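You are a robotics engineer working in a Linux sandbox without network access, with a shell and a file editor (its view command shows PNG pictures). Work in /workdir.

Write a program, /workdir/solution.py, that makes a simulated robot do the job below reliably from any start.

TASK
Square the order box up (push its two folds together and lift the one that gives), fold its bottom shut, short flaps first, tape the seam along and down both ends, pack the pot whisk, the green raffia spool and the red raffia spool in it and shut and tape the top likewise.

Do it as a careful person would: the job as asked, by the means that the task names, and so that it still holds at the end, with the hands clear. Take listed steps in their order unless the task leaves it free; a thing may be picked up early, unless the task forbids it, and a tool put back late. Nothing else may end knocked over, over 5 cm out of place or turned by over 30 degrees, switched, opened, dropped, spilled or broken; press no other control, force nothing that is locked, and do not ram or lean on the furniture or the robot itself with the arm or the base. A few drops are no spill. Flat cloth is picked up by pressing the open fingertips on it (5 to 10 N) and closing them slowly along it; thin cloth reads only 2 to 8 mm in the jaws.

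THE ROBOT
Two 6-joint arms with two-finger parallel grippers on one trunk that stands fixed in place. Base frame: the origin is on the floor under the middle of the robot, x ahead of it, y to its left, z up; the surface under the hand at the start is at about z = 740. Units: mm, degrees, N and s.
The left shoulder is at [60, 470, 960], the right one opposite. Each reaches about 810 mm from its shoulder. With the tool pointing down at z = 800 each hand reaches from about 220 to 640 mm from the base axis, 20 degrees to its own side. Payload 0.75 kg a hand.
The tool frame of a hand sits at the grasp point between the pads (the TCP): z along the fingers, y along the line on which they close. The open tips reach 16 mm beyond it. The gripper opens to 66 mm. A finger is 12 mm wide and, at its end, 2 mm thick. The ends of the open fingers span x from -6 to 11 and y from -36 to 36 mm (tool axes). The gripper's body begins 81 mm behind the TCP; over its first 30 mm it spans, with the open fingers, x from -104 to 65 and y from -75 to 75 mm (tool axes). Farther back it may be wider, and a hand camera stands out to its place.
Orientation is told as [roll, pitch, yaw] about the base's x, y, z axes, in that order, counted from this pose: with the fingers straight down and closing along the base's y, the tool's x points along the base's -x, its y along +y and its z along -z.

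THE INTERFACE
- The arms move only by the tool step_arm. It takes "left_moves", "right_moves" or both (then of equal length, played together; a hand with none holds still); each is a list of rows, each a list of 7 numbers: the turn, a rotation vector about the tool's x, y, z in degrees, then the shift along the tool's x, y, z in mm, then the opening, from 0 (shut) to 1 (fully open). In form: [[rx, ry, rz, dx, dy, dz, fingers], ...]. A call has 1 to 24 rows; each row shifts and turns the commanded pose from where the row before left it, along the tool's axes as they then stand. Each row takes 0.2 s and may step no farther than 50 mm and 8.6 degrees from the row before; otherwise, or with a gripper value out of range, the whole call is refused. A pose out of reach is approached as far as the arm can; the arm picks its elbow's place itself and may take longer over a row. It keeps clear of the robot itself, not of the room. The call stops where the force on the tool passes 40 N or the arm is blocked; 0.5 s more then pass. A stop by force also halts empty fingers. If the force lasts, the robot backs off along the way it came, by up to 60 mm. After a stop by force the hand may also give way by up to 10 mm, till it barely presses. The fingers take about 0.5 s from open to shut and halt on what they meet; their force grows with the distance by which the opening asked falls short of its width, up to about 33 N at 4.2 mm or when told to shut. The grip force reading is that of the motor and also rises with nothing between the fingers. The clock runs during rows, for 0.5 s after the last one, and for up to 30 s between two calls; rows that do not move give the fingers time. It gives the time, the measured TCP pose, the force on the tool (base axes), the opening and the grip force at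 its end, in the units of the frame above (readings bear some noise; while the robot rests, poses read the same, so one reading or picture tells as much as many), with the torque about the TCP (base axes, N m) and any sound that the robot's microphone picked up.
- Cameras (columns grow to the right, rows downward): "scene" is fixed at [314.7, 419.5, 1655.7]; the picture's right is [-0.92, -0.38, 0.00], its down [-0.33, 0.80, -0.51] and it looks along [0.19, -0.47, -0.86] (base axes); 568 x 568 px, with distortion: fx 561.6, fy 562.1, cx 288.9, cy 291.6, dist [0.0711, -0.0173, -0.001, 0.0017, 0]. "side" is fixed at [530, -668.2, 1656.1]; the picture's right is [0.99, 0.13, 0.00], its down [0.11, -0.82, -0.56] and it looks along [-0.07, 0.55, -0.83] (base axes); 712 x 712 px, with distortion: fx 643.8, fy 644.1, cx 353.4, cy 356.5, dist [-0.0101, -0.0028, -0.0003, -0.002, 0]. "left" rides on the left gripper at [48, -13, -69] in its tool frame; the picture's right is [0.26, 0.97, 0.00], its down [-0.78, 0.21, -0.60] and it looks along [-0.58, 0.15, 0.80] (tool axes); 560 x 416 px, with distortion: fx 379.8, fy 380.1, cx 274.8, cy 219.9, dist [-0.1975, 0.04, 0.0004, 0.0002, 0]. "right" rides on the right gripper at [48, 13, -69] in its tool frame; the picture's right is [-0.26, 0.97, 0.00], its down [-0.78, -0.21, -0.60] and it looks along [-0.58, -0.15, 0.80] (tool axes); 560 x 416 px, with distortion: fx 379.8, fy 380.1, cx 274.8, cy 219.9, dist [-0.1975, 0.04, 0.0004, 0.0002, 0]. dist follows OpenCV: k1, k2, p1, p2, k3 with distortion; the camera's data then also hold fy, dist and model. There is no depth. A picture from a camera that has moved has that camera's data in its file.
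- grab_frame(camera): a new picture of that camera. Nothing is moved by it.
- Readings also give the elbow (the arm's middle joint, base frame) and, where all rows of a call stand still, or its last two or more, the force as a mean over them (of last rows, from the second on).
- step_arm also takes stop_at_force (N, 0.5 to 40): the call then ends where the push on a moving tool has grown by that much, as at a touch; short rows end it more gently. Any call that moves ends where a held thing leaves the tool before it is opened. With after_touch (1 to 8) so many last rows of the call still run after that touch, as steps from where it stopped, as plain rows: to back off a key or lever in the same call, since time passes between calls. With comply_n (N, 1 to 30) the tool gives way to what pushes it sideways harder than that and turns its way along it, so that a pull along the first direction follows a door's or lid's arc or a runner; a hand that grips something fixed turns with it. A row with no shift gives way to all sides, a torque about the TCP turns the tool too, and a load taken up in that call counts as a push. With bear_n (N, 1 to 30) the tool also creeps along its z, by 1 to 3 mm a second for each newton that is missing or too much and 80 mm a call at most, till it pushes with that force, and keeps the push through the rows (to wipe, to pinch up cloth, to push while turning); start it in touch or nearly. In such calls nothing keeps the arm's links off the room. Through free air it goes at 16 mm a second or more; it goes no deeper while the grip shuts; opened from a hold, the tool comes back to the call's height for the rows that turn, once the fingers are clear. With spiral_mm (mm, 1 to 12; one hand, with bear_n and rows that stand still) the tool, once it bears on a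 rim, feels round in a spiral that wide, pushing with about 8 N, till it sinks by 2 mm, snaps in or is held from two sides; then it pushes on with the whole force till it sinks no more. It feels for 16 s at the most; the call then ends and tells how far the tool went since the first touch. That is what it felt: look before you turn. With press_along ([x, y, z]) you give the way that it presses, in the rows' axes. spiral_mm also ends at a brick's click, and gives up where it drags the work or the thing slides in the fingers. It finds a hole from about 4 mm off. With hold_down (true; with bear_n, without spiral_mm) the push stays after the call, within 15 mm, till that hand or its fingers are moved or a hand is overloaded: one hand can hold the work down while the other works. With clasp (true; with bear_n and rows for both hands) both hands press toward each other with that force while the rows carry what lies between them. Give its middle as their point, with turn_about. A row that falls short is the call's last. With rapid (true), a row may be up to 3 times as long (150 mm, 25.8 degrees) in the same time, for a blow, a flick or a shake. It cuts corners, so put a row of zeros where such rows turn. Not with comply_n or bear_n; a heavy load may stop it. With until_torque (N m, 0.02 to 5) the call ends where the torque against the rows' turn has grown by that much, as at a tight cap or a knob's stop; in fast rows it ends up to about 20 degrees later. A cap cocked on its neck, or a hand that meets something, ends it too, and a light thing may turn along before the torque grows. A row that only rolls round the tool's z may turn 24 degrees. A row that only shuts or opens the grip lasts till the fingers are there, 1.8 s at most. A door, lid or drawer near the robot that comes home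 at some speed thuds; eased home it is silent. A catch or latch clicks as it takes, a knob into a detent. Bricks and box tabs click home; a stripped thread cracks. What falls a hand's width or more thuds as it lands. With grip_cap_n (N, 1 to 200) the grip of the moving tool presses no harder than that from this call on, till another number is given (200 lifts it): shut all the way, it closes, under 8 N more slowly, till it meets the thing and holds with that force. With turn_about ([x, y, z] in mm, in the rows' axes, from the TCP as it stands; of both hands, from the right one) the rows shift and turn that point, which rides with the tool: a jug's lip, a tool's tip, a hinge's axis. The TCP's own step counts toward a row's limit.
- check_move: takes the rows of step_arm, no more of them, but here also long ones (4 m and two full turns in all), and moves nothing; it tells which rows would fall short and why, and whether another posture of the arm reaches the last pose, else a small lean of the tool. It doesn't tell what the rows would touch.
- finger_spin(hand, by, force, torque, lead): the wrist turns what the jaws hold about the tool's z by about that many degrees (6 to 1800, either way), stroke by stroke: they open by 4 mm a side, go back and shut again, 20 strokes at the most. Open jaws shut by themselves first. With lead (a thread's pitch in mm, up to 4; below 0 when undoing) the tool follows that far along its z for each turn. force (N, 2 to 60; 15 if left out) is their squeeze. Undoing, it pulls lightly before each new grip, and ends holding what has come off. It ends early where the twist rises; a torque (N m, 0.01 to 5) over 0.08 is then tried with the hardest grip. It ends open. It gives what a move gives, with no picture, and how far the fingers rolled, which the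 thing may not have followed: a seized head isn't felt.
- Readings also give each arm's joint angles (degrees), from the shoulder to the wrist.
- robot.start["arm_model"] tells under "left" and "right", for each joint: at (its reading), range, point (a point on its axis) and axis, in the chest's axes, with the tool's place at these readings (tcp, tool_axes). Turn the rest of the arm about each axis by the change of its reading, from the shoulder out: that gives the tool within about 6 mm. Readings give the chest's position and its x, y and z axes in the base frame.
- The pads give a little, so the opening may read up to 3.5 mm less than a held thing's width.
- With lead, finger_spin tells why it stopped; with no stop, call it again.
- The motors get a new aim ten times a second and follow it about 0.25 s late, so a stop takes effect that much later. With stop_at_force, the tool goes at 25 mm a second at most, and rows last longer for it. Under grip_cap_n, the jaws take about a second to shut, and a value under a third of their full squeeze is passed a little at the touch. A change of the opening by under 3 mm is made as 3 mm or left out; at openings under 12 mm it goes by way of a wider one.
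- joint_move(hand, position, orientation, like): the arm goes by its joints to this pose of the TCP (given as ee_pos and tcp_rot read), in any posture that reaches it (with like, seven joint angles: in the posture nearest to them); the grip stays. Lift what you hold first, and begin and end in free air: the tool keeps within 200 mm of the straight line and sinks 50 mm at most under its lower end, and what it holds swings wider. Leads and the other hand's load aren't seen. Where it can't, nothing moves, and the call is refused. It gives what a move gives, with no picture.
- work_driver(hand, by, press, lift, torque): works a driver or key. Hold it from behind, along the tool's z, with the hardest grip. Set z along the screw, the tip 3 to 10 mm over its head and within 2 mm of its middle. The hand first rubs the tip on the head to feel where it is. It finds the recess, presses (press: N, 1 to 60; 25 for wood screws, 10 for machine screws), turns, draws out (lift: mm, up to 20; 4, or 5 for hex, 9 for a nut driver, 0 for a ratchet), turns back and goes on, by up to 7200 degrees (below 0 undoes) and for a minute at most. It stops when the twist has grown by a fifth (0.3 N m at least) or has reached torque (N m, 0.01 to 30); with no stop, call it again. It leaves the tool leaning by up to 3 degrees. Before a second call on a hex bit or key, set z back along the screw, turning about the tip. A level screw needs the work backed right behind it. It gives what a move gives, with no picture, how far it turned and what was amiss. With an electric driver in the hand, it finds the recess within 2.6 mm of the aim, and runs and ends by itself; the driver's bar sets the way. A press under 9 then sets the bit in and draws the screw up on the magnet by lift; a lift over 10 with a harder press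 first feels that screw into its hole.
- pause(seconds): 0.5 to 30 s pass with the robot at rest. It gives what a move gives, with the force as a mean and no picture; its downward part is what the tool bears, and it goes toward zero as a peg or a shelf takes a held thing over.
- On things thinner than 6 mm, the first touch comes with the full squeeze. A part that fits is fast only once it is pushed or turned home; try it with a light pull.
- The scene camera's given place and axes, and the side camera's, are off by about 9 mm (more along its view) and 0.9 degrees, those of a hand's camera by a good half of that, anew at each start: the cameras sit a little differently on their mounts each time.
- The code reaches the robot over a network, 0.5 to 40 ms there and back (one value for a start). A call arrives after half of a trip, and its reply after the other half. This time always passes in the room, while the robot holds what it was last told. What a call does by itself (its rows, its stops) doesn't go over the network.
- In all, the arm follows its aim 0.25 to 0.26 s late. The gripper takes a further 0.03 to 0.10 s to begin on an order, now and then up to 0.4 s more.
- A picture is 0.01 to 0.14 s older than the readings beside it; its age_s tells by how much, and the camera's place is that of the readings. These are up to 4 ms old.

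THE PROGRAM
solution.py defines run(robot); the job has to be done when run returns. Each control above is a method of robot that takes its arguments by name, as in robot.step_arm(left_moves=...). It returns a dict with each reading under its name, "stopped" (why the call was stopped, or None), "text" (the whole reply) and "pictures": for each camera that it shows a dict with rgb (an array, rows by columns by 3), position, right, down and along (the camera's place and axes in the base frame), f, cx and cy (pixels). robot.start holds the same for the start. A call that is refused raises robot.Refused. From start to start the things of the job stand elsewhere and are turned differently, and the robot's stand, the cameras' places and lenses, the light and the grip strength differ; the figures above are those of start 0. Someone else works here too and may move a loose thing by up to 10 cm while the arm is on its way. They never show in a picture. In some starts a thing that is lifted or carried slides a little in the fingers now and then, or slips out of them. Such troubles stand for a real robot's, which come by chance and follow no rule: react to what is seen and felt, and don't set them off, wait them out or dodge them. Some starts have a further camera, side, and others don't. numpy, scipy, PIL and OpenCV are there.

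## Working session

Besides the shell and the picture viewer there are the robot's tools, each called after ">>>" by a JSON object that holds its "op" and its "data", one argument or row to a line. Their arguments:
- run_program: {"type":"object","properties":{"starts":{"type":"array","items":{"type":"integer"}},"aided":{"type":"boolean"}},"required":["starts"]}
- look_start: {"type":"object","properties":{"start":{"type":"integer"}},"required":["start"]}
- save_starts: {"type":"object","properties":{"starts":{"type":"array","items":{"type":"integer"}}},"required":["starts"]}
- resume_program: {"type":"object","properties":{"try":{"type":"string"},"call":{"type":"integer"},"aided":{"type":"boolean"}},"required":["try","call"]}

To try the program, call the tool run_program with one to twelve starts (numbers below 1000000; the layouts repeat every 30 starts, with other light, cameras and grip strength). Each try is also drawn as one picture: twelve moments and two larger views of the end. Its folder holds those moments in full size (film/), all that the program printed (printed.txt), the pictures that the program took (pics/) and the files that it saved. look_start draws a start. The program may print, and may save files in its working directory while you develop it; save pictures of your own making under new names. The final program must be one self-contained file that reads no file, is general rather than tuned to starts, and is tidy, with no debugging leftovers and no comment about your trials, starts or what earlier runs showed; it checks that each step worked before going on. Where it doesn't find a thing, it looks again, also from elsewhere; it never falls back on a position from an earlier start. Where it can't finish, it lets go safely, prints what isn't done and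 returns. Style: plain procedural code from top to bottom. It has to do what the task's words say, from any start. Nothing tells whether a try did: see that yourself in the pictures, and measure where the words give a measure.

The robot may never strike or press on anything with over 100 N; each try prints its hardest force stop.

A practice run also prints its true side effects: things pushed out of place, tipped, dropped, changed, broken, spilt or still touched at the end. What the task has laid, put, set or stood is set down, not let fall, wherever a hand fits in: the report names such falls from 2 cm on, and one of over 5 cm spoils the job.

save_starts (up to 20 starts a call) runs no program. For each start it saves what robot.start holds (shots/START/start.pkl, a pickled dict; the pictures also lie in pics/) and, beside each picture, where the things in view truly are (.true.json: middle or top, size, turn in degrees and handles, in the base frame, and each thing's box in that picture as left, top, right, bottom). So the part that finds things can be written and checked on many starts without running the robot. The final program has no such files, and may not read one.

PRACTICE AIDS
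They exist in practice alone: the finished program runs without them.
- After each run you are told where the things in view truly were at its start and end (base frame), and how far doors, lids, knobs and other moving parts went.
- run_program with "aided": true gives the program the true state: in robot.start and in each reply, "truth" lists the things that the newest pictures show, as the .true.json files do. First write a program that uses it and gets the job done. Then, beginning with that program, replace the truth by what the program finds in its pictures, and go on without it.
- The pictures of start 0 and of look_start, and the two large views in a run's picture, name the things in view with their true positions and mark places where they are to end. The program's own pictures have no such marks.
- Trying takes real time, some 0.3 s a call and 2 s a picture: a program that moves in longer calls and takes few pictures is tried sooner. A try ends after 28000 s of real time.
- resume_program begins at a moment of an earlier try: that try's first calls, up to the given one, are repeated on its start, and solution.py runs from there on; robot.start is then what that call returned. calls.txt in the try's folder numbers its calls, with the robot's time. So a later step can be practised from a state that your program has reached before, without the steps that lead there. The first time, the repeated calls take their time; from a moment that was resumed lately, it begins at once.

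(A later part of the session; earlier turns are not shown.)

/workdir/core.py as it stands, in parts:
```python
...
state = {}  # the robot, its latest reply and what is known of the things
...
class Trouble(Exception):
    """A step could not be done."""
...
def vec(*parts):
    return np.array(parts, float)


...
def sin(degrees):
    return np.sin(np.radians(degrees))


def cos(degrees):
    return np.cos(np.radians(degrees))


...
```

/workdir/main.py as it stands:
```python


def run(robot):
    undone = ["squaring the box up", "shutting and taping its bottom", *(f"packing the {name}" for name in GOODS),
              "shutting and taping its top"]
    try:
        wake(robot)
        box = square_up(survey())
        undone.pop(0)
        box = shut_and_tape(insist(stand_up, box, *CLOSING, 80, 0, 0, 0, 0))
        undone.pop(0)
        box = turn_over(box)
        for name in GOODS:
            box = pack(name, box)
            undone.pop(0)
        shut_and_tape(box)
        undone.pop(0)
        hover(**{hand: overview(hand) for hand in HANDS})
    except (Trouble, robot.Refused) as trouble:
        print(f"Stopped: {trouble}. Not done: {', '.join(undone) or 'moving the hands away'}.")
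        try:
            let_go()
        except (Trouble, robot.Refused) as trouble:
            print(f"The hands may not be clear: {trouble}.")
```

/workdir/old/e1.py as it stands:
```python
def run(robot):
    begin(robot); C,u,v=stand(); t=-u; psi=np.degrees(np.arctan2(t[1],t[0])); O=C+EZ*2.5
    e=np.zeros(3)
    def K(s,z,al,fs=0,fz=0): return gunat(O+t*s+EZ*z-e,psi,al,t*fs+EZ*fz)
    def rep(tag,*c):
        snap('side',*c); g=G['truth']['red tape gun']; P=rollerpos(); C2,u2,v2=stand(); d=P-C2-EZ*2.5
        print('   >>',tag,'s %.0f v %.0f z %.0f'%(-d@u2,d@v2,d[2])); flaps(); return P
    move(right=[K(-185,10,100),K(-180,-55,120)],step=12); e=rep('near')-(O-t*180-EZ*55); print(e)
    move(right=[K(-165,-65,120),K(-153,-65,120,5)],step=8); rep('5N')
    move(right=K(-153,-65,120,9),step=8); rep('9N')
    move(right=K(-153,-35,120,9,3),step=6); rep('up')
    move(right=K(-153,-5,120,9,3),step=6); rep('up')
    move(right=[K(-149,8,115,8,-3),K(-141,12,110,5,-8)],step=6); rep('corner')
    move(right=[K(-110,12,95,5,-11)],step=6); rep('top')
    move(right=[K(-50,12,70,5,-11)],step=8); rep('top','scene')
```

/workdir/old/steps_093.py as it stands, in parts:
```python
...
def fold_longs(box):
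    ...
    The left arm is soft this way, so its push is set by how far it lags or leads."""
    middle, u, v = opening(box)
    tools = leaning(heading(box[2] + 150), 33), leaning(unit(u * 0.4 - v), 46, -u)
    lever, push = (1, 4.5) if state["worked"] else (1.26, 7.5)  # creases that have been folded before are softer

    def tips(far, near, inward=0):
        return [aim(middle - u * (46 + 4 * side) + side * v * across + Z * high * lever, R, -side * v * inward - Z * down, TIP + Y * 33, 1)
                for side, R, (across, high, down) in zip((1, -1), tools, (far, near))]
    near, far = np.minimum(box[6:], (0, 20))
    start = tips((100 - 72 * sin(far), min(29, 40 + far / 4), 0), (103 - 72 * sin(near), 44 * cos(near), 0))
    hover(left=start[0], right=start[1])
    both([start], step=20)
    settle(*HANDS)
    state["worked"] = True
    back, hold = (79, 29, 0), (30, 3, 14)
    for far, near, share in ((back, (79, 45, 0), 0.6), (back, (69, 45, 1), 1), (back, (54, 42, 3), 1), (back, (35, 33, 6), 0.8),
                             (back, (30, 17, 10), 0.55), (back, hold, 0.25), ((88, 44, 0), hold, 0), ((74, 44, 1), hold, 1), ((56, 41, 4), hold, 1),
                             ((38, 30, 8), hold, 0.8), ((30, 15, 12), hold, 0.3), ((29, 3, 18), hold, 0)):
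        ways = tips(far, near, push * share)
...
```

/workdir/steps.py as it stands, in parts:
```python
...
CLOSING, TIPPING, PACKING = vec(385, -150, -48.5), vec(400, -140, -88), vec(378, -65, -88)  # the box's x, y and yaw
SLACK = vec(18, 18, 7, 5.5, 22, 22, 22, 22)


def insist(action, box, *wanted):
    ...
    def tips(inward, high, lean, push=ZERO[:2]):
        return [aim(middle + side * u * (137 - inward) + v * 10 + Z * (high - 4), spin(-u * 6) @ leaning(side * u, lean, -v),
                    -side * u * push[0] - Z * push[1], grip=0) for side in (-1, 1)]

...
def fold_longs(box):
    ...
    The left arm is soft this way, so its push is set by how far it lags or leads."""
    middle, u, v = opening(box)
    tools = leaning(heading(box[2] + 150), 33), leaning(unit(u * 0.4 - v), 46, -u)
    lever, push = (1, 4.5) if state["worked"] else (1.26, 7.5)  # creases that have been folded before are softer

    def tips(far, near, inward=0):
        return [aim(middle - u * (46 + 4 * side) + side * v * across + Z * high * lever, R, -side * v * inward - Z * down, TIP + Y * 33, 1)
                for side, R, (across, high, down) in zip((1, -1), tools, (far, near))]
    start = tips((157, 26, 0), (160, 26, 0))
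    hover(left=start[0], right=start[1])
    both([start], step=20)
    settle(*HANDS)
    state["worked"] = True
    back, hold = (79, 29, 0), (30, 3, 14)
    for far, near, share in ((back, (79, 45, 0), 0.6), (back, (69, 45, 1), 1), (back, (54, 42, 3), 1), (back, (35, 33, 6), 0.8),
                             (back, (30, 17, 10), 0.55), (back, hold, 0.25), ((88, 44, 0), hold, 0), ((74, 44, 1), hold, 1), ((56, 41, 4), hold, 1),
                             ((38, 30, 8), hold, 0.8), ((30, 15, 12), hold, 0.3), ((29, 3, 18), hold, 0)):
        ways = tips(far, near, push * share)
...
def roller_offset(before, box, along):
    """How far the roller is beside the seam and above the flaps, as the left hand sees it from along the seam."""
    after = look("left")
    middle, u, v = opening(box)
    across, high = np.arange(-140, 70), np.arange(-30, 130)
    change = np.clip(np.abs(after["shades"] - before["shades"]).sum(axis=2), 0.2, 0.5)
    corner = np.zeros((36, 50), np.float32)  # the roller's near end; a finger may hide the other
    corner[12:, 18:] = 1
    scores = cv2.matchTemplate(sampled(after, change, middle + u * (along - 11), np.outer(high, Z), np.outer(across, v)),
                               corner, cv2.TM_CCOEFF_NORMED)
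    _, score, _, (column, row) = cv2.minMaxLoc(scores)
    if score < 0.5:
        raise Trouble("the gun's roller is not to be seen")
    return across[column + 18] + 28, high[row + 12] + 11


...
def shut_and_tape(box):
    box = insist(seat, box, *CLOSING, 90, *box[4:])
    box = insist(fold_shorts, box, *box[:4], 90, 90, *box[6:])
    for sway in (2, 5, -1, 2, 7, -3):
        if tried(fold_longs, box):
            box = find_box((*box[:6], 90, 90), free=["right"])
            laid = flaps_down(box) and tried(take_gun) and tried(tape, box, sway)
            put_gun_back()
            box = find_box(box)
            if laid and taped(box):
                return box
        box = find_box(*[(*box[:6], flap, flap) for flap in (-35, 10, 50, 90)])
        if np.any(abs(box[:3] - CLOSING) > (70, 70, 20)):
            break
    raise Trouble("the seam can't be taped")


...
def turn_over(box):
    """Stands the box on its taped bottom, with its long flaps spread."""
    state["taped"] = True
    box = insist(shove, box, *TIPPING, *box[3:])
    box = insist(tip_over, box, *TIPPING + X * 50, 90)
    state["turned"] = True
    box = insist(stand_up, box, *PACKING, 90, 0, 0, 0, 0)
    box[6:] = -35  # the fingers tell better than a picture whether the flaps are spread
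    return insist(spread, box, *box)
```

```bash
cd /workdir; cat dev.py; cat S mk
```

```text
# ---- dev only
import os, pickle, glob, sys, time
np.set_printoptions(precision=0, suppress=True, linewidth=200, formatter={'float':lambda x:'%.0f'%x})
_log=open('log.txt','w') if 'runs' in os.getcwd() else None
_print=print
def print(*a):
    if _log: _log.write(' '.join(str(x) for x in a)+'\n'); _log.flush()
    else: _print(*a)
TR={}; D={'n':0}; TRACE={}; SPLIT=set()
_call=call
def note(r):
    for t in r.get('truth') or []: TR[t['name'].replace('order box ','')]=t
def callers():
    f=sys._getframe(2); out=[]
    while f and f.f_code.co_name not in('stages','run'): out.append((f.f_code.co_name,f.f_lineno)); f=f.f_back
    return [o for o in out if o[0] not in('call','play','move','both','hover','rise','<listcomp>','<dictcomp>','<lambda>','look','snap','tell','wrapped','<genexpr>')]
def call(control,**kw):
    r=_call(control,**kw); D['n']+=1; note(r)
    odd=[l for l in r['text'].split('\n') if not any(l.startswith(k) for k in('time_s','left_','right_','chest')) and 'joints allow' not in l and 'stops so far' not in l and l.strip()]
    odd=[l for l in odd if l!='heard: rip' or not TRACE]
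    if odd and control!='grab_frame': print('   #%d'%D['n'],'%s:%d'%(callers()+[('',0)])[0],' | '.join(odd).replace('(the readings are from after the stop)','').replace('the commanded pose is now the measured one','').replace('approached as far as the arm can','')[:150])
    if control=='grab_frame':
        os.makedirs('data',exist_ok=True); c=r['pictures'][kw['camera']]
        pickle.dump({'cam':c,'truth':dict(TR),'read':{h:reading(h) for h in HANDS},'errors':dict(errors),'tag':'/'.join(n for n,_ in callers()[:2]),'name':kw['camera'],'state':{k:v for k,v in state.items() if k not in('robot','reply')}},open('data/%03d_%s.pkl'%(D['n'],kw['camera']),'wb'))
    return r
def snap(*cams):
    return [call('grab_frame',camera=c)['pictures'][c] for c in cams if c in state['robot'].start['pictures'] or c!='side']
def mark(tag):
    r=state['reply']; os.makedirs('state',exist_ok=True); D['tag']=tag
    pickle.dump({'key':r['right_ee_pos']+r['left_ee_pos'],'arm':arm,'D':D,'TR':TR,'errors':errors,'state':{k:v for k,v in state.items() if k not in('robot','reply')}},open('state/%.1f.pkl'%r['time_s'],'wb'))
    print('== MARK',tag,'call',D['n'],'t',r['time_s'])
def begin(robot):
    if robot.start['time_s']==0: note(robot.start); wake(robot); return None
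    t=robot.start['time_s']; key=np.array(robot.start['right_ee_pos']+robot.start['left_ee_pos']); top=None; st=os.getcwd().split('start')[-1].split('_')[0]
    for f in sorted(glob.glob('/workdir/runs/*/state/*.pkl')):
        d=abs(float(os.path.basename(f)[:-4])-t)
        if d<12:
            s=pickle.load(open(f,'rb')); e=np.abs(np.array(s['key'])-key).max()+d/3
            if 'errors' in s and e<16 and (top is None or e<=top[0]): top=(e,f,s)
    if not top: print('NO STATE'); raise SystemExit
    s=top[2]; arm.update(s['arm']); errors.update(s['errors']); state.update(s['state'],robot=robot,reply=robot.start); state.setdefault('taped',state['turned']); state.setdefault('borrowed',False); state['box']=np.r_[state['box'],0] if len(state['box'])==3 else state['box']; D.update(s['D']); TR.update(s['TR']); note(robot.start)
    print('resumed',top[1][14:],D['tag'],'%.1f'%top[0]); return D['tag']
def errs(*hs):
    return ' | '.join('%s e%s F%s w%.0f q%s'%(h[0],pose(h)[0]-forward(h,arm[h]['q'])[0],np.array(state['reply'][h+'_force']),gap(h),joints(h)) for h in hs or HANDS)
def tbox():
    b=TR['order box']; c=np.array(b['centre']); u=heading(b['yaw']); w=unit(np.array(TR['front bottom flap']['pivot'])-c); w=unit(w-u*(w@u)); n=np.cross(w,u); th=TR['left wall']['now']
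    return c+75*(u*cos(th)+n*sin(th))+n*1.75,u,w,th
def truebox():
    if not all(k in TR for k in('order box','front bottom flap','left wall')): return ''
    f=lambda n:'%d'%TR[n]['now'] if n in TR else '?'; C,u,w,th=tbox()
    return 'T%s yaw %.0f wz %.0f th %.0f bot %s top %s'%(C,bearing(u),w[2]*100,th,*[' '.join(f(n+' %s flap'%e) for n in('left','right','front','back')) for e in('bottom','top')])
def tell(tag='',cams=('scene',)):
    snap(*cams); print('  #%d'%D['n'],tag,truebox())
from scipy.spatial import cKDTree
def _g(x,y,z): return np.array([[a,b,15.5-c] for a in np.linspace(*x,max(2,int((x[1]-x[0])/10))) for b in np.linspace(*y,max(2,int((y[1]-y[0])/10))) for c in np.linspace(*z,max(2,int((z[1]-z[0])/10)))])
def hand_points(h,q,grip):
    p,R=forward(h,q); w=33*grip
    P=[_g((-22,22),(-75,75),(97,118)),_g((45,65),(MIRROR[h]*13-12,MIRROR[h]*13+12),(85,115)),_g((-104,-55),(-31,31),(118,158)),_g((-35,35),(-30,30),(97,230))]
    P+=[np.array([[x,s*(w+y),15.5-t] for t in range(0,97,8) for x in(-1-min(t,54)*.3*0,10+min(t,54)*.22,-min(t,54)*.3) for y in(0,1.4+min(t,60)*.38)]) for s in(-1,1)]
    wr=p-R[:,2]*WRIST; Rs=spin(Z*MIRROR[h]*q[0])@spin(Y*q[1]); el=SHOULDER[h]+Rs@vec(60,0,300)
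    return np.vstack([p+np.vstack(P)@R.T]+[wr+(el-wr)*t+d*25 for t in np.linspace(0,1,20) for d in(X,-X,Y,-Y,Z,-Z)])
_play=play
def play(plan,**o):
    n=len(next(iter(plan.values()))); top=(1e3,0)
    for i in sorted({*range(0,n,3),n-1}):
        P=[hand_points(h,*[(plan[h][i] if h in plan else arm[h]).get(k,arm[h][k]) for k in('q','grip')]) for h in HANDS]
        d,j=cKDTree(P[0]).query(P[1],distance_upper_bound=60); k=d.argmin()
        if d[k]<top[0]: top=(d[k],i,P[1][k])
    if top[0]<22: print('   CLOSE %.0f row %d/%d'%(top[0],top[1],n),top[2],'%s:%d'%(callers()+[('',0)])[0])
    return _play(plan,**o)
def wrapped_move(_move=move):
    def wrapped(step=30,turn=7,**ways):
        c=callers(); ways={h:w if isinstance(w,list) else [w] for h,w in ways.items()}; n=max(map(len,ways.values()))
        if c and c[0][0] in SPLIT and n>1 and sys._getframe(1).f_code.co_name!='hover':
            for i in range(n): wrapped(step,turn,**{h:w[min(i,len(w)-1)] for h,w in ways.items()})
            return
        _move(step,turn,**ways)
        if c and c[0][0] in TRACE and not D.get('busy'):
            D['busy']=1; t=TRACE[c[0][0]]; print(' %s:%d'%c[0],errs(*ways)) if t is not gunrep else 0
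            if callable(t): t()
            elif t: tell('',t)
            D['busy']=0
    return wrapped
move=wrapped_move()
def logged(f,say):
    def wrapped(*a,**k):
        r=f(*a,**k); t=say(r,*a)
        if t: print('#%d'%D['n'],f.__name__,t)
        return r
    return wrapped
def _best(r,*a): D['score']=r[0]
best=logged(best,_best)
find_box=logged(find_box,lambda r,*a:'%s %.2f %s'%(r,D['score'],truebox()))
calibrate=logged(calibrate,lambda r,views,*a:'%s min %.2f %s L%s R%s'%(r,min(match([v],lying_box(*r)) for v in views[-8:]),truebox()[:26],errors['left'][6:]*10,errors['right'][6:]*10))
def _miss(name,p):
    t=TR.get(name.replace('tape gun','red tape gun'))
    return '' if t is None or p is None else 'err %s'%(p[:2]-t['centre'][:2])
recognise=logged(recognise,lambda r,v,n:'%s %.2f %s %s'%(n[:5],r[0],r[1],_miss(n,r[1])) if r[0]<0.5 or D.get('all') or (n.replace('tape gun','red tape gun') in TR and np.abs(r[1][:2]-TR[n.replace('tape gun','red tape gun')]['centre'][:2]).max()>11) else '')
reach_for=logged(reach_for,lambda r,n:'%s %.2f %s %s'%(n[:5],D['score'],state['places'][n],_miss(n,state['places'][n])))
def stages(robot,table,stop=None):
    tag=begin(robot); names=[n for n,_ in table]
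    for n,f in table[names.index(tag)+1 if tag in names else 1 if tag else 0:]:
        try: r=f(state.get('box'))
        except Trouble as e: print('TROUBLE',n,e); return
        except Exception:
            import traceback; print(traceback.format_exc()[-900:]); return
        if r is not None: state['box']=r
        mark(n)
        if n==stop: break
def truegun():
    g=TR.get('red tape gun')
    if not g: return None
    c=np.array(g['centre']); h=np.array(g['handles'][0]); p,R0=pose('right')
    def res(x):
        R=spin(x)
        return np.r_[(c+R@vec(-93.4,-17,0)-h),(np.degrees(np.arccos(R[2,2]))-g['tilt']),0.1*(R[:,1]+R0[:,1])*57,wrap(bearing(R[:,0])-g['yaw'])*np.hypot(R[0,0],R[1,0])]
    return c,spin(least_squares(res,rotvec(R0@spin(Y*-50)@np.diag([1.,-1,-1]))).x)
def gunrep(tag='',cams=('scene',)):
    wy=arm['right']['ahead'][-1]
    if not wy['wrench'][:2].any() and wy['wrench'][2]>0 or D.get('lastwy') is wy: return
    D['lastwy']=wy
    TR.pop('red tape gun',0); snap(*cams); t=truegun(); n=' '.join(state['heard']).count('rip'); state['heard'].clear()
    if not t: print('  g#%d'%D['n'],'no gun'); return
    c,Rg=t; C,u,w,th=tbox(); B=spin(Z*bearing(u)); d=(c+Rg@ROLLER-C-Z*63)@B; e=(fingertip('right',wy['at'])-wy['point'])@B
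    print('  g#%d'%D['n'],d,'e',e,'c',vec(Rg[:,2]@u,Rg[2,2])*57,'p%.0f'%np.degrees(np.arctan2(-Rg[2,0],Rg[:,0]@u)),'r'*n)

roller_offset=logged(roller_offset,lambda r,*a:str(r and np.array(r)))
tape_shades=logged(tape_shades,lambda r,*a:'min %.2f med %.2f nan %d%s'%(np.nanmin(r),np.nanmedian(r),np.isnan(r).sum(),' %s'%(r*100) if np.nanmin(r)<.3 else ''))
_find=find_box
def find_box(*g,**k):
    r=_find(*g,**k); state['box']=r; c=callers(); f=sys._getframe(1)
    mark(f.f_locals['action'].__name__ if f.f_code.co_name=='insist' else f.f_code.co_name); return r
def resume(robot,at):
    """the job from a step on"""
    begin(robot); box=state['box']; state.setdefault('home',None)
    T=[('square',square_up),('up',lambda b:insist(stand_up,b,*CLOSING,80,0,0,0,0)),('shut',shut_and_tape),('turn',turn_over)]+[(n[:3],lambda b,n=n:pack(n,b)) for n in GOODS]+[('top',shut_and_tape)]
    N=[n for n,_ in T]
    for n,f in T[N.index(at[0]):N.index(at[-1])+1]: box=f(box)
def guard(f):
    def run(robot):
        try: f(robot)
        except Exception:
            import traceback; print(traceback.format_exc()[-700:])
        print('END',truebox(),'t',state['reply']['time_s'])
    return run
def foldrep():
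    snap('scene'); C,u,w,th=tbox(); c=np.array(TR['order box']['centre']); B=np.column_stack([u,np.cross(Z,u),Z]); o=vec(*(c-u*137.5)[:2],TABLE)
    print('     #%d th %.0f c%s yaw %.0f wz %.0f'%(D['n'],th,c,bearing(u),w[2]*100),'L',(fingertip('left')-o)@B,'R',(fingertip('right',TIP-Y*33)-o)@B-vec(275+150*cos(th),0,150*sin(th)))
flaps_down=logged(flaps_down,lambda r,*a:'' if r else 'NOT DOWN '+truebox())
#!/usr/bin/env python3
# S [run]: only what is not routine
import subprocess,sys,re
t=subprocess.run(['/workdir/L','400',sys.argv[1] if len(sys.argv)>1 else '-'],capture_output=True,text=True).stdout
o=''
for l in t.split('\n'):
    l=re.sub(r' +',' ',l).strip()
    m=re.match(r'(\w+)@(\d+) #(\d+) \[([^]]*)\] ([\d.]+)(?: T\[([^]]*)\] (\S+))?',l)
    if re.match(r'\d{3}_start',l): o+='\n\n'+l+':'
    elif m:
        b=[float(x) for x in m[4].split()]; odd=float(m[5])<.7
        if m[6]:
            T=[float(x) for x in m[6].split()]; odd|=max(abs(T[0]-b[0]),abs(T[1]-b[1]))>11 or abs(float(m[7])-b[2])>3.5 or bool(re.search(r'wz -?\d\d ',l))
        o+=' %s@%s'%(m[1][:5],m[2])+('['+' '.join(m[4].split()[:3])+']' if m[1] in('spread','shut_and_tape','shove','square_up') else '')+('\n  ! '+l[:130]+'\n' if odd else '')
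    elif 'reach_for' in l:
        m=re.search(r'reach_for (\w+).*? (\d\.\d\d) \[',l); e=re.search(r'err \[(\S+) (\S+)\]',l); o+=' <%s%s>'%(m[1][:3],' '+l if float(m[2])<.5 or (e and max(abs(int(e[1])),abs(int(e[2])))>9) else '')
    elif 'roller_offset' in l: o+=' r'+l.split('roller_offset ')[1].replace(' ',',')
    elif l.startswith('g#'):
        g=re.findall(r'\[([^]]*)\]',l); o+=' g(%s/%s)'%(g[0].split()[1],g[2].split()[int(abs(float(g[0].split()[0]))<150 or float(g[0].split()[2])>-8)]) if g else ''
    elif 'tape_shades' in l:
        if float(l.split()[3])<.1: o+='\n  ! '+l+'\n'
    elif 'calibrate' in l: o+=' cal '+l.split(' min ')[1][:4]
    elif re.search(r'recognise|heard: (rip|snap)(, (rip|snap))*$',l) or not l: pass
    else: o+='\n  ! '+l.replace('the force on the tool passed its limit at','')[:150]+'\n'
print(re.sub(r'\n+  !','\n  !',o).strip())
#!/bin/bash
cd /workdir; cat core.py "$@" > solution.py; python3 -m py_compile solution.py
```

```bash
cd /workdir; ./S 099 | head -60; ls runs | tail -8; ls runs/099_start19; cat V | head -30
```

```text
099_start18: cal 0.89 <red> <pot> make_@77 make_@86
  ! #101 push_folds:918 stopped in row 11 (left hand):  40 N ;
  ! #103 push_folds:919 heard: thud
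 squar@110[432 -128 -93] squar@126[432 -87 -98] squar@140[427 -72 -100] stand@157 seat@173 fold_@185
  ! #193 fold_longs:1046 stopped in row 4 (right hand):  40 N ;
  ! #195 fold_longs:1046 stopped in row 3 (right hand):  40 N ;
 shut_@206[400 -125 -27]
  ! shut_and_tape@206 #206 [400 -125 -27 90 90 90 90 90] 0.87 T[409 -106 874] -27 th 92 bot 92 93 90 74 top 0 0 -14 16
 <tap>
  ! tape: the gun's roller is not to be seen
 shut_@249[408 -131 -23]
  ! shut_and_tape@249 #249 [408 -131 -23 91 90 90 90 90] 0.89 T[405 -117 876] -23 th 91 bot 92 93 53 43 top 0 0 -7 7
 shut_@253[407 -128 -21]
  ! Stopped: the seam can't be taped. Not done: shutting and taping its bottom, packing the pot whisk, packing the green raffia spool, packing the red raf
  ! END T[405 -117 876] yaw -23 wz 100 th 91 bot 92 93 53 43 top 0 0 -7 7 t 485.9


099_start19: cal 0.90 <pot> make_@53 make_@62 squar@86[421 -110 -92] stand@102 seat@117 fold_@131
  ! #141 fold_longs:1046 stopped in row 4 (right hand):  40 N ;
 shut_@153[399 -118 -23]
  ! shut_and_tape@153 #153 [399 -118 -23 90 90 90 90 90] 0.89 T[404 -101 876] -23 th 92 bot 91 93 90 79 top -1 0 -9 14
 <tap> r[,0,116] r[-42,15] r[,11,113] g(-80/-6) g(-93/11) r[-94,6] g(-97/11) r[-81,14] g(-100/12) r[-46,23] g(-139/8)
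  ! tape: the roller does not run as it should
 shut_@221[428 -64 -23]
  ! shut_and_tape@221 #221 [428 -64 -23 87 90 90 90 90] 0.81 T[425 -42 876] -29 th 87 bot 91 93 48 51 top -1 0 -5 5
 shut_@225[426 -50 -29]
  ! Stopped: the seam can't be taped. Not done: shutting and taping its bottom, packing the pot whisk, packing the green raffia spool, packing the red raf
  ! END T[425 -42 876] yaw -29 wz 100 th 87 bot 91 93 48 51 top -1 0 -5 5 t 396.2


099_start20: cal 0.89 <red> <pot> make_@71 make_@80 squar@103[427 -88 -93] stand@117 seat@130 fold_@143
  ! #152 fold_longs:1046 stopped in row 4 (right hand):  41 N ;
  ! #154 fold_longs:1046 stopped in row 3 (right hand):  44 N ;
 shut_@165[404 -124 -26]
  ! shut_and_tape@165 #165 [404 -124 -26 92 90 90 90 90] 0.80 T[401 -107 876] -26 th 92 bot 92 92 89 78 top 0 0 -11 9
 <tap> r[-24,22] g(-16/-24) g(-24/-4) r[17,52] g(-28/-2) r[,66,109] g(-41/-1) r[,50,109] g(-83/0) g(-85/-0) g(-82/-1) g(-77/2) shut_@234[427 -91 -24]
  ! #237 tape_shades min -0.04 med 0.01 nan 0 [1 0 1 1 0 0 -1 -0 -0 -4 -2 1 3 3 2 2 2 1 1 1]
  ! #238 tape_shades min -0.00 med 0.00 nan 5 [0 0 0 0 0 nan nan nan nan nan 10 9 9 6 3 0 0 -0 0 1]
 shut_@242[428 -91 -24]
  ! Stopped: the seam can't be taped. Not done: shutting and taping its bottom, packing the pot whisk, packing the green raffia spool, packing the red raf
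  ! END T[428 -82 876] yaw -24 wz 100 th 88 bot 91 92 53 49 top 0 0 -7 8 t 437.6


099_start21: cal 0.91 <red> <pot> make_@75 make_@84 make_@93 make_@102 squar@124[440 -117 -105] stand@141 seat@154 fold_@165
  ! #172 fold_longs:1046 stopped in row 4 (right hand):  40 N ;
  ! #174 fold_longs:1046 stopped in row 3 (right hand):  48 N ;
  ! #175 fold_longs:1046 stopped in row 17 (right hand):  44 N ;
  ! #177 fold_longs:1046 stopped in row 4 (right hand):  48 N ;
  ! fold_longs: an arm is blocked
 shut_@183[409 -135 -33] shut_@202[421 -126 -10] <tap> r[-49,73] r[13,21] r[-54,18] g(-5/-36)
  ! #236 tape:1207 stopped in row 13 (right hand):  40 N ;
  ! #238 tape:1208 stopped in row 3 (right hand):  40 N ;
  ! #239 tape:1208 stopped in row 3 (right hand):  40 N ;
 g(-14/-7) r[,62,115] g(-19/-3) r[-14,12] g(-10/-1) r[-4,12] g(-2/-4) g(5/-5) g(15/-6) g(14/7) shut_@285[421 -129 -9]
  ! #288 tape_shades min -0.14 med -0.02 nan 1 [-2 -2 -4 -2 -2 -3 -2 -2 nan -5 -1 0 0 -1 -14 71 68 63 57 58]
  ! #289 tape_shades min 0.00 med 0.00 nan 0 [0 0 0 0 0 0 0 0 0 0 0 0 0 0 0 2 0 3 1 3]
 shut_@293[421 -128 -9]
  ! Stopped: the seam can't be taped. Not done: shutting and taping its bottom, packing the pot whisk, packing the green raffia spool, packing the red raf
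  ! END T[421 -126 876] yaw -9 wz 100 th 91 bot 92 92 53 53 top 0 0 -6 1 t 527.7

097_start17
098_start17
099_start18
099_start19
099_start20
099_start21
099_start22
099_start23
calls.txt
data
film
film.png
log.txt
pics
printed.txt
solution.py
state
#!/usr/bin/env python3
# V cols width  run:idx[,idx][:r|c|rc] ...   raw / class pictures of the program's looks (idx = my call number)
from off import *
import sys,glob
ims=[]
for a in sys.argv[3:]:
    r,idx,*m=a.split(':'); m=m[0] if m else 'rc'
    for i in idx.split(','):
        f=glob.glob('runs/%s/data/%03d_*.pkl'%(r.replace('_','_start'),int(i)))[0]; d=pickle.load(open(f,'rb'))
        state.update(d['state']); errors.update(d['errors']); v=view_of(d)
        for k in m:
            im=draw(v,(),k=='r')[100:-100,100:-100].copy(); cv2.putText(im,'%s %s %s'%(r,i,d['name']),(8,40),0,1.4,(0,255,255),3); ims.append(im)
sheet(ims,'v/a.png',int(sys.argv[1]),int(sys.argv[2]))
```

```bash
cd /workdir; python3 - <<'E'
s=open('steps.py').read()
s=s.replace("""    start = tips((157, 26, 0), (160, 26, 0))
""","""    near, far = np.minimum(box[6:], (0, 20))
    start = tips((100 - 72 * sin(far), 28, 0), (103 - 72 * sin(near), 44 * cos(near), 0))
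""")
s=s.replace("""    if score < 0.5:
        raise Trouble("the gun's roller is not to be seen")""","""    if score < 0.5 or high[row + 12] > 60:
        raise Trouble("the gun's roller is not to be seen")""")
s=s.replace("""    for sway in (2, 5, -1, 2, 7, -3):
""","""    box[6:] = SPREAD * state["turned"]
    for sway in (2, 5, -1, 2, 7, -3):
""")
s=s.replace("""    box[6:] = -35  # the fingers""","""    box[6:] = SPREAD  # the fingers""")
s=s.replace("""SLACK = vec(18, 18, 7, 5.5, 22, 22, 22, 22)
""","""SLACK = vec(18, 18, 7, 5.5, 22, 22, 22, 22)
SPREAD = -40  # where the long flaps rest once they have been bent outward
""")
open('steps.py','w').write(s)
E
echo "TRACE['touch']=gunrep
run=guard(run)" > e1.py; ./mk see.py steps.py main.py dev.py e1.py; nproc
```

```text
2
```

>>> {"op": "run_program", "data": {
  "starts": [18,19,20,21],
  "aided": true
}}

```text
start 18: the program ran to its end; ended at 849 s after 481 calls; force stops 1, the hardest at 40 N; side effects: order box is still touched; picture: runs/100_start18/film.png
truly, at the start (base frame, mm): order box middle [436.0, -108.0, 742.0], turned -62.0 degrees; pot whisk middle [463.0, 170.0, 764.0], turned -97.0 degrees; order box inside top [387.0, -134.0, 818.0], turned -62.0 degrees; green raffia spool middle [468.0, 328.0, 768.0], turned 128.0 degrees; red raffia spool middle [677.0, 214.0, 768.0], turned -115.0 degrees; order box left bottom flap middle [323.0, -97.0, 748.0], turned to 0.0 degrees (shut 90.0, open 0.0); order box left wall middle [407.0, -53.0, 748.0], turned to 2.0 degrees (shut 90.0, open 0.0); order box front bottom flap middle [348.0, -154.0, 742.0], turned to 0.0 degrees (shut 90.0, open 0.0); order box left top flap middle [491.0, -9.0, 748.0], turned to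 0.0 degrees (shut 90.0, open 0.0); order box front top flap middle [523.0, -62.0, 742.0], turned to 0.0 degrees (shut 90.0, open 0.0); order box back bottom flap middle [418.0, -287.0, 751.0], turned to 0.0 degrees (shut 90.0, open 0.0); order box back wall middle [505.0, -241.0, 751.0], turned to 178.0 degrees (shut 90.0, open 0.0); order box back top flap middle [593.0, -195.0, 751.0], turned to 0.0 degrees (shut 90.0, open 0.0); order box right bottom flap middle [451.0, -341.0, 744.0], turned to -0.0 degrees (shut 90.0, open 0.0); order box right top flap middle [619.0, -252.0, 744.0], turned to -0.0 degrees (shut 90.0, open 0.0)
truly, at the end (base frame, mm): order box middle [190.0, -151.0, 857.0], turned -82.0 degrees; pot whisk middle [448.0, 199.0, 765.0], turned -88.0 degrees; order box inside top [255.0, -140.0, 925.0], turned -82.0 degrees; green raffia spool middle [468.0, 328.0, 768.0], turned 128.0 degrees; red raffia spool middle [578.0, 278.0, 768.0], turned -113.0 degrees; order box right bottom flap middle [270.0, -244.0, 928.0], turned to 93.2 degrees (shut 90.0, open 0.0); order box front bottom flap middle [216.0, -146.0, 924.0], turned to 90.1 degrees (shut 90.0, open 0.0); order box back bottom flap middle [292.0, -142.0, 938.0], turned to 89.9 degrees (shut 90.0, open 0.0); order box right wall middle [284.0, -282.0, 875.0], turned to 87.4 degrees (shut 90.0, open 0.0); order box left bottom flap middle [240.0, -43.0, 923.0], turned to 92.3 degrees (shut 90.0, open 0.0); order box back wall middle [340.0, -136.0, 885.0], turned to 92.6 degrees (shut 90.0, open 0.0); order box left wall middle [247.0, -5.0, 868.0], turned to 87.4 degrees (shut 90.0, open 0.0); order box right top flap middle [301.0, -282.0, 781.0], turned to -0.0 degrees (shut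 90.0, open 0.0); order box front top flap middle [209.0, -151.0, 760.0], turned to 1.3 degrees (shut 90.0, open 0.0); order box back top flap middle [359.0, -136.0, 788.0], turned to -0.9 degrees (shut 90.0, open 0.0); order box left top flap middle [264.0, -6.0, 774.0], turned to 0.4 degrees (shut 90.0, open 0.0)
truly, parts that move: order box left bottom flap turns from 90 (shut) to 0 (open) degrees: 0 at the start, -11.7 to 155.5 on the way, 92.3 at the end; order box left wall turns from 90 (shut) to 0 (open) degrees: 2 at the start, 2 to 135 on the way, 87.4 at the end; order box front bottom flap turns from 90 (shut) to 0 (open) degrees: 0 at the start, 0 to 90.4 on the way, 90.1 at the end; order box left top flap turns from 90 (shut) to 0 (open) degrees: 0 at the start, 0 to 0.4 on the way, 0.4 at the end; order box front top flap turns from 90 (shut) to 0 (open) degrees: 0 at the start, -1.7 to 3.5 on the way, 1.3 at the end; order box back bottom flap turns from 90 (shut) to 0 (open) degrees: 0 at the start, -14.7 to 90.4 on the way, 89.9 at the end; order box back wall turns from 90 (shut) to 0 (open) degrees: 178 at the start, 45 to 178 on the way, 92.6 at the end; order box back top flap turns from 90 (shut) to 0 (open) degrees: 0 at the start, -2.7 to 2.9 on the way, -0.9 at the end

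start 19: the program ran to its end; ended at 859 s after 465 calls; force stops 0; side effects: none; picture: runs/100_start19/film.png
truly, at the start (base frame, mm): order box middle [383.0, -88.0, 742.0], turned -78.0 degrees; pot whisk middle [457.0, 151.0, 764.0], turned -98.0 degrees; order box inside top [329.0, -99.0, 818.0], turned -78.0 degrees; green raffia spool middle [409.0, 374.0, 768.0], turned -174.0 degrees; red raffia spool middle [501.0, 277.0, 768.0], turned 117.0 degrees; order box front bottom flap middle [286.0, -109.0, 742.0], turned to 0.0 degrees (shut 90.0, open 0.0); order box left bottom flap middle [277.0, -47.0, 748.0], turned to 0.0 degrees (shut 90.0, open 0.0); order box left wall middle [370.0, -27.0, 748.0], turned to 2.0 degrees (shut 90.0, open 0.0); order box back wall middle [414.0, -235.0, 751.0], turned to 178.0 degrees (shut 90.0, open 0.0); order box back bottom flap middle [317.0, -255.0, 751.0], turned to 0.0 degrees (shut 90.0, open 0.0); order box front top flap middle [479.0, -68.0, 742.0], turned to 0.0 degrees (shut 90.0, open 0.0); order box left top flap middle [463.0, -7.0, 748.0], turned to 0.0 degrees (shut 90.0, open 0.0); order box back top flap middle [510.0, -214.0, 751.0], turned to 0.0 degrees (shut 90.0, open 0.0); order box right bottom flap middle [334.0, -316.0, 744.0], turned to -0.0 degrees (shut 90.0, open 0.0); order box right wall middle [427.0, -296.0, 744.0], turned to 2.0 degrees (shut 90.0, open 0.0); order box right top flap middle [520.0, -276.0, 744.0], turned to -0.0 degrees (shut 90.0, open 0.0)
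truly, at the end (base frame, mm): order box middle [445.0, -88.0, 802.0], turned -48.0 degrees; pot whisk middle [385.0, -155.0, 771.0], turned -137.0 degrees; order box inside top [388.0, -139.0, 748.0], turned -48.0 degrees; green raffia spool middle [383.0, -79.0, 774.0], turned -118.0 degrees; red raffia spool middle [436.0, -136.0, 771.0], turned 167.0 degrees; red tape gun middle [430.0, -488.0, 769.0], turned 30.0 degrees; order box right top flap middle [456.0, -218.0, 859.0], turned to 90.2 degrees (shut 90.0, open 0.0); order box back top flap middle [363.0, -170.0, 863.0], turned to 90.1 degrees (shut 90.0, open 0.0); order box right wall middle [483.0, -245.0, 802.0], turned to 87.5 degrees (shut 90.0, open 0.0); order box back wall middle [335.0, -195.0, 802.0], turned to 92.5 degrees (shut 90.0, open 0.0); order box left top flap middle [324.0, -65.0, 858.0], turned to 91.3 degrees (shut 90.0, open 0.0); order box front top flap middle [417.0, -113.0, 863.0], turned to 90.3 degrees (shut 90.0, open 0.0); order box left wall middle [297.0, -38.0, 802.0], turned to 87.5 degrees (shut 90.0, open 0.0); order box right bottom flap middle [456.0, -218.0, 745.0], turned to 89.7 degrees (shut 90.0, open 0.0); order box back bottom flap middle [363.0, -170.0, 742.0], turned to 90.0 degrees (shut 90.0, open 0.0)
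truly, parts that move: order box front bottom flap turns from 90 (shut) to 0 (open) degrees: 0 at the start, 0 to 90.4 on the way, 90 at the end; order box left bottom flap turns from 90 (shut) to 0 (open) degrees: 0 at the start, -11.7 to 153.3 on the way, 89.7 at the end; order box left wall turns from 90 (shut) to 0 (open) degrees: 2 at the start, 2 to 135 on the way, 87.5 at the end; order box back wall turns from 90 (shut) to 0 (open) degrees: 178 at the start, 45 to 178 on the way, 92.5 at the end; order box back bottom flap turns from 90 (shut) to 0 (open) degrees: 0 at the start, -14.3 to 90.4 on the way, 90 at the end; order box front top flap turns from 90 (shut) to 0 (open) degrees: 0 at the start, -69.8 to 90.4 on the way, 90.3 at the end; order box left top flap turns from 90 (shut) to 0 (open) degrees: 0 at the start, -11.3 to 153.5 on the way, 91.3 at the end; order box back top flap turns from 90 (shut) to 0 (open) degrees: 0 at the start, -67.2 to 90.3 on the way, 90.1 at the end

start 20: the program ran to its end; ended at 878 s after 481 calls; force stops 0; side effects: none; picture: runs/100_start20/film.png
truly, at the start (base frame, mm): order box middle [442.0, -106.0, 742.0], turned -79.0 degrees; pot whisk middle [429.0, 90.0, 764.0], turned -85.0 degrees; order box inside top [388.0, -117.0, 818.0], turned -79.0 degrees; green raffia spool middle [365.0, 313.0, 768.0], turned 154.0 degrees; red raffia spool middle [504.0, 270.0, 768.0], turned 79.0 degrees; order box front bottom flap middle [345.0, -125.0, 742.0], turned to 0.0 degrees (shut 90.0, open 0.0); order box back bottom flap middle [373.0, -272.0, 751.0], turned to 0.0 degrees (shut 90.0, open 0.0); order box left bottom flap middle [337.0, -63.0, 748.0], turned to 0.0 degrees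 (shut 90.0, open 0.0); order box back wall middle [470.0, -254.0, 751.0], turned to 178.0 degrees (shut 90.0, open 0.0); order box left wall middle [430.0, -45.0, 748.0], turned to 2.0 degrees (shut 90.0, open 0.0); order box right bottom flap middle [388.0, -333.0, 744.0], turned to -0.0 degrees (shut 90.0, open 0.0); order box front top flap middle [539.0, -88.0, 742.0], turned to 0.0 degrees (shut 90.0, open 0.0); order box right wall middle [482.0, -315.0, 744.0], turned to 2.0 degrees (shut 90.0, open 0.0); order box left top flap middle [523.0, -27.0, 748.0], turned to 0.0 degrees (shut 90.0, open 0.0); order box back top flap middle [567.0, -235.0, 751.0], turned to 0.0 degrees (shut 90.0, open 0.0); order box right top flap middle [575.0, -297.0, 744.0], turned to -0.0 degrees (shut 90.0, open 0.0)
truly, at the end (base frame, mm): order box middle [433.0, -86.0, 802.0], turned -47.0 degrees; pot whisk middle [369.0, -161.0, 772.0], turned -136.0 degrees; order box inside top [377.0, -139.0, 748.0], turned -47.0 degrees; green raffia spool middle [366.0, -85.0, 774.0], turned -132.0 degrees; red raffia spool middle [427.0, -134.0, 771.0], turned 135.0 degrees; red tape gun middle [438.0, -473.0, 769.0], turned 9.0 degrees; order box right top flap middle [448.0, -215.0, 859.0], turned to 90.4 degrees (shut 90.0, open 0.0); order box back top flap middle [352.0, -169.0, 863.0], turned to 90.2 degrees (shut 90.0, open 0.0); order box right wall middle [475.0, -242.0, 802.0], turned to 88.2 degrees (shut 90.0, open 0.0); order box back wall middle [325.0, -195.0, 802.0], turned to 91.8 degrees (shut 90.0, open 0.0); order box left top flap middle [310.0, -67.0, 858.0], turned to 91.7 degrees (shut 90.0, open 0.0); order box left wall middle [283.0, -40.0, 802.0],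 turned to 88.2 degrees (shut 90.0, open 0.0); order box front top flap middle [405.0, -113.0, 863.0], turned to 90.3 degrees (shut 90.0, open 0.0); order box right bottom flap middle [448.0, -215.0, 745.0], turned to 89.7 degrees (shut 90.0, open 0.0)
truly, parts that move: order box front bottom flap turns from 90 (shut) to 0 (open) degrees: 0 at the start, 0 to 90.6 on the way, 90 at the end; order box back bottom flap turns from 90 (shut) to 0 (open) degrees: 0 at the start, -13.5 to 90.5 on the way, 90 at the end; order box left bottom flap turns from 90 (shut) to 0 (open) degrees: 0 at the start, -12.3 to 153.6 on the way, 89.7 at the end; order box back wall turns from 90 (shut) to 0 (open) degrees: 178 at the start, 45 to 178 on the way, 91.8 at the end; order box left wall turns from 90 (shut) to 0 (open) degrees: 2 at the start, 2 to 135 on the way, 88.2 at the end; order box right bottom flap turns from 90 (shut) to 0 (open) degrees: -0 at the start, -11.8 to 157.3 on the way, 89.7 at the end; order box front top flap turns from 90 (shut) to 0 (open) degrees: 0 at the start, -70 to 90.4 on the way, 90.3 at the end; order box right wall turns from 90 (shut) to 0 (open) degrees: 2 at the start, 2 to 135 on the way, 88.2 at the end

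start 21: the program ran to its end; ended at 1261 s after 713 calls; force stops 0; side effects: none; picture: runs/100_start21/film.png
truly, at the start (base frame, mm): order box middle [462.0, -169.0, 742.0], turned -106.0 degrees; pot whisk middle [421.0, 66.0, 764.0], turned -80.0 degrees; order box inside top [409.0, -153.0, 818.0], turned -106.0 degrees; green raffia spool middle [369.0, 306.0, 768.0], turned -77.0 degrees; red raffia spool middle [524.0, 221.0, 768.0], turned 72.0 degrees; order box front bottom flap middle [367.0, -141.0, 742.0], turned to 0.0 degrees (shut 90.0, open 0.0); order box left bottom flap middle [388.0, -82.0, 748.0], turned to 0.0 degrees (shut 90.0, open 0.0); order box back bottom flap middle [324.0, -284.0, 751.0], turned to 0.0 degrees (shut 90.0, open 0.0); order box left wall middle [479.0, -108.0, 748.0], turned to 2.0 degrees (shut 90.0, open 0.0); order box back wall middle [419.0, -312.0, 751.0], turned to 178.0 degrees (shut 90.0, open 0.0); order box right bottom flap middle [311.0, -346.0, 744.0], turned to -0.0 degrees (shut 90.0, open 0.0); order box left top flap middle [570.0, -135.0, 748.0], turned to 0.0 degrees (shut 90.0, open 0.0); order box front top flap middle [556.0, -196.0, 742.0], turned to 0.0 degrees (shut 90.0, open 0.0); order box right wall middle [402.0, -373.0, 744.0], turned to 2.0 degrees (shut 90.0, open 0.0); order box back top flap middle [514.0, -340.0, 751.0], turned to 0.0 degrees (shut 90.0, open 0.0); order box right top flap middle [493.0, -399.0, 744.0], turned to -0.0 degrees (shut 90.0, open 0.0)
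truly, at the end (base frame, mm): order box middle [445.0, -97.0, 802.0], turned -48.0 degrees; pot whisk middle [362.0, -187.0, 772.0], turned 47.0 degrees; order box inside top [389.0, -149.0, 748.0], turned -48.0 degrees; green raffia spool middle [382.0, -95.0, 774.0], turned -10.0 degrees; red raffia spool middle [438.0, -143.0, 772.0], turned 122.0 degrees; order box right top flap middle [458.0, -227.0, 859.0], turned to 90.4 degrees (shut 90.0, open 0.0); red tape gun middle [499.0, -587.0, 769.0], turned 34.0 degrees; order box back top flap middle [364.0, -180.0, 863.0], turned to 90.0 degrees (shut 90.0, open 0.0); order box right wall middle [485.0, -254.0, 802.0], turned to 87.6 degrees (shut 90.0, open 0.0); order box back wall middle [336.0, -205.0, 802.0], turned to 92.4 degrees (shut 90.0, open 0.0); order box left top flap middle [323.0, -76.0, 858.0], turned to 91.7 degrees (shut 90.0, open 0.0); order box front top flap middle [417.0, -123.0, 863.0], turned to 90.3 degrees (shut 90.0, open 0.0); order box left wall middle [296.0, -49.0, 802.0], turned to 87.6 degrees (shut 90.0, open 0.0); order box right bottom flap middle [458.0, -227.0, 745.0], turned to 89.7 degrees (shut 90.0, open 0.0)
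truly, parts that move: order box front bottom flap turns from 90 (shut) to 0 (open) degrees: 0 at the start, 0 to 90.4 on the way, 90 at the end; order box left bottom flap turns from 90 (shut) to 0 (open) degrees: 0 at the start, -11.8 to 154 on the way, 89.7 at the end; order box back bottom flap turns from 90 (shut) to 0 (open) degrees: 0 at the start, -15.4 to 90.4 on the way, 90 at the end; order box left wall turns from 90 (shut) to 0 (open) degrees: 2 at the start, 2 to 135 on the way, 87.6 at the end; order box back wall turns from 90 (shut) to 0 (open) degrees: 178 at the start, 45 to 178 on the way, 92.4 at the end; order box right bottom flap turns from 90 (shut) to 0 (open) degrees: -0 at the start, -13.1 to 156.5 on the way, 89.7 at the end; order box left top flap turns from 90 (shut) to 0 (open) degrees: 0 at the start, -12.9 to 153.8 on the way, 91.7 at the end; order box front top flap turns from 90 (shut) to 0 (open) degrees: 0 at the start, -67.7 to 90.4 on the way, 90.3 at the end
```

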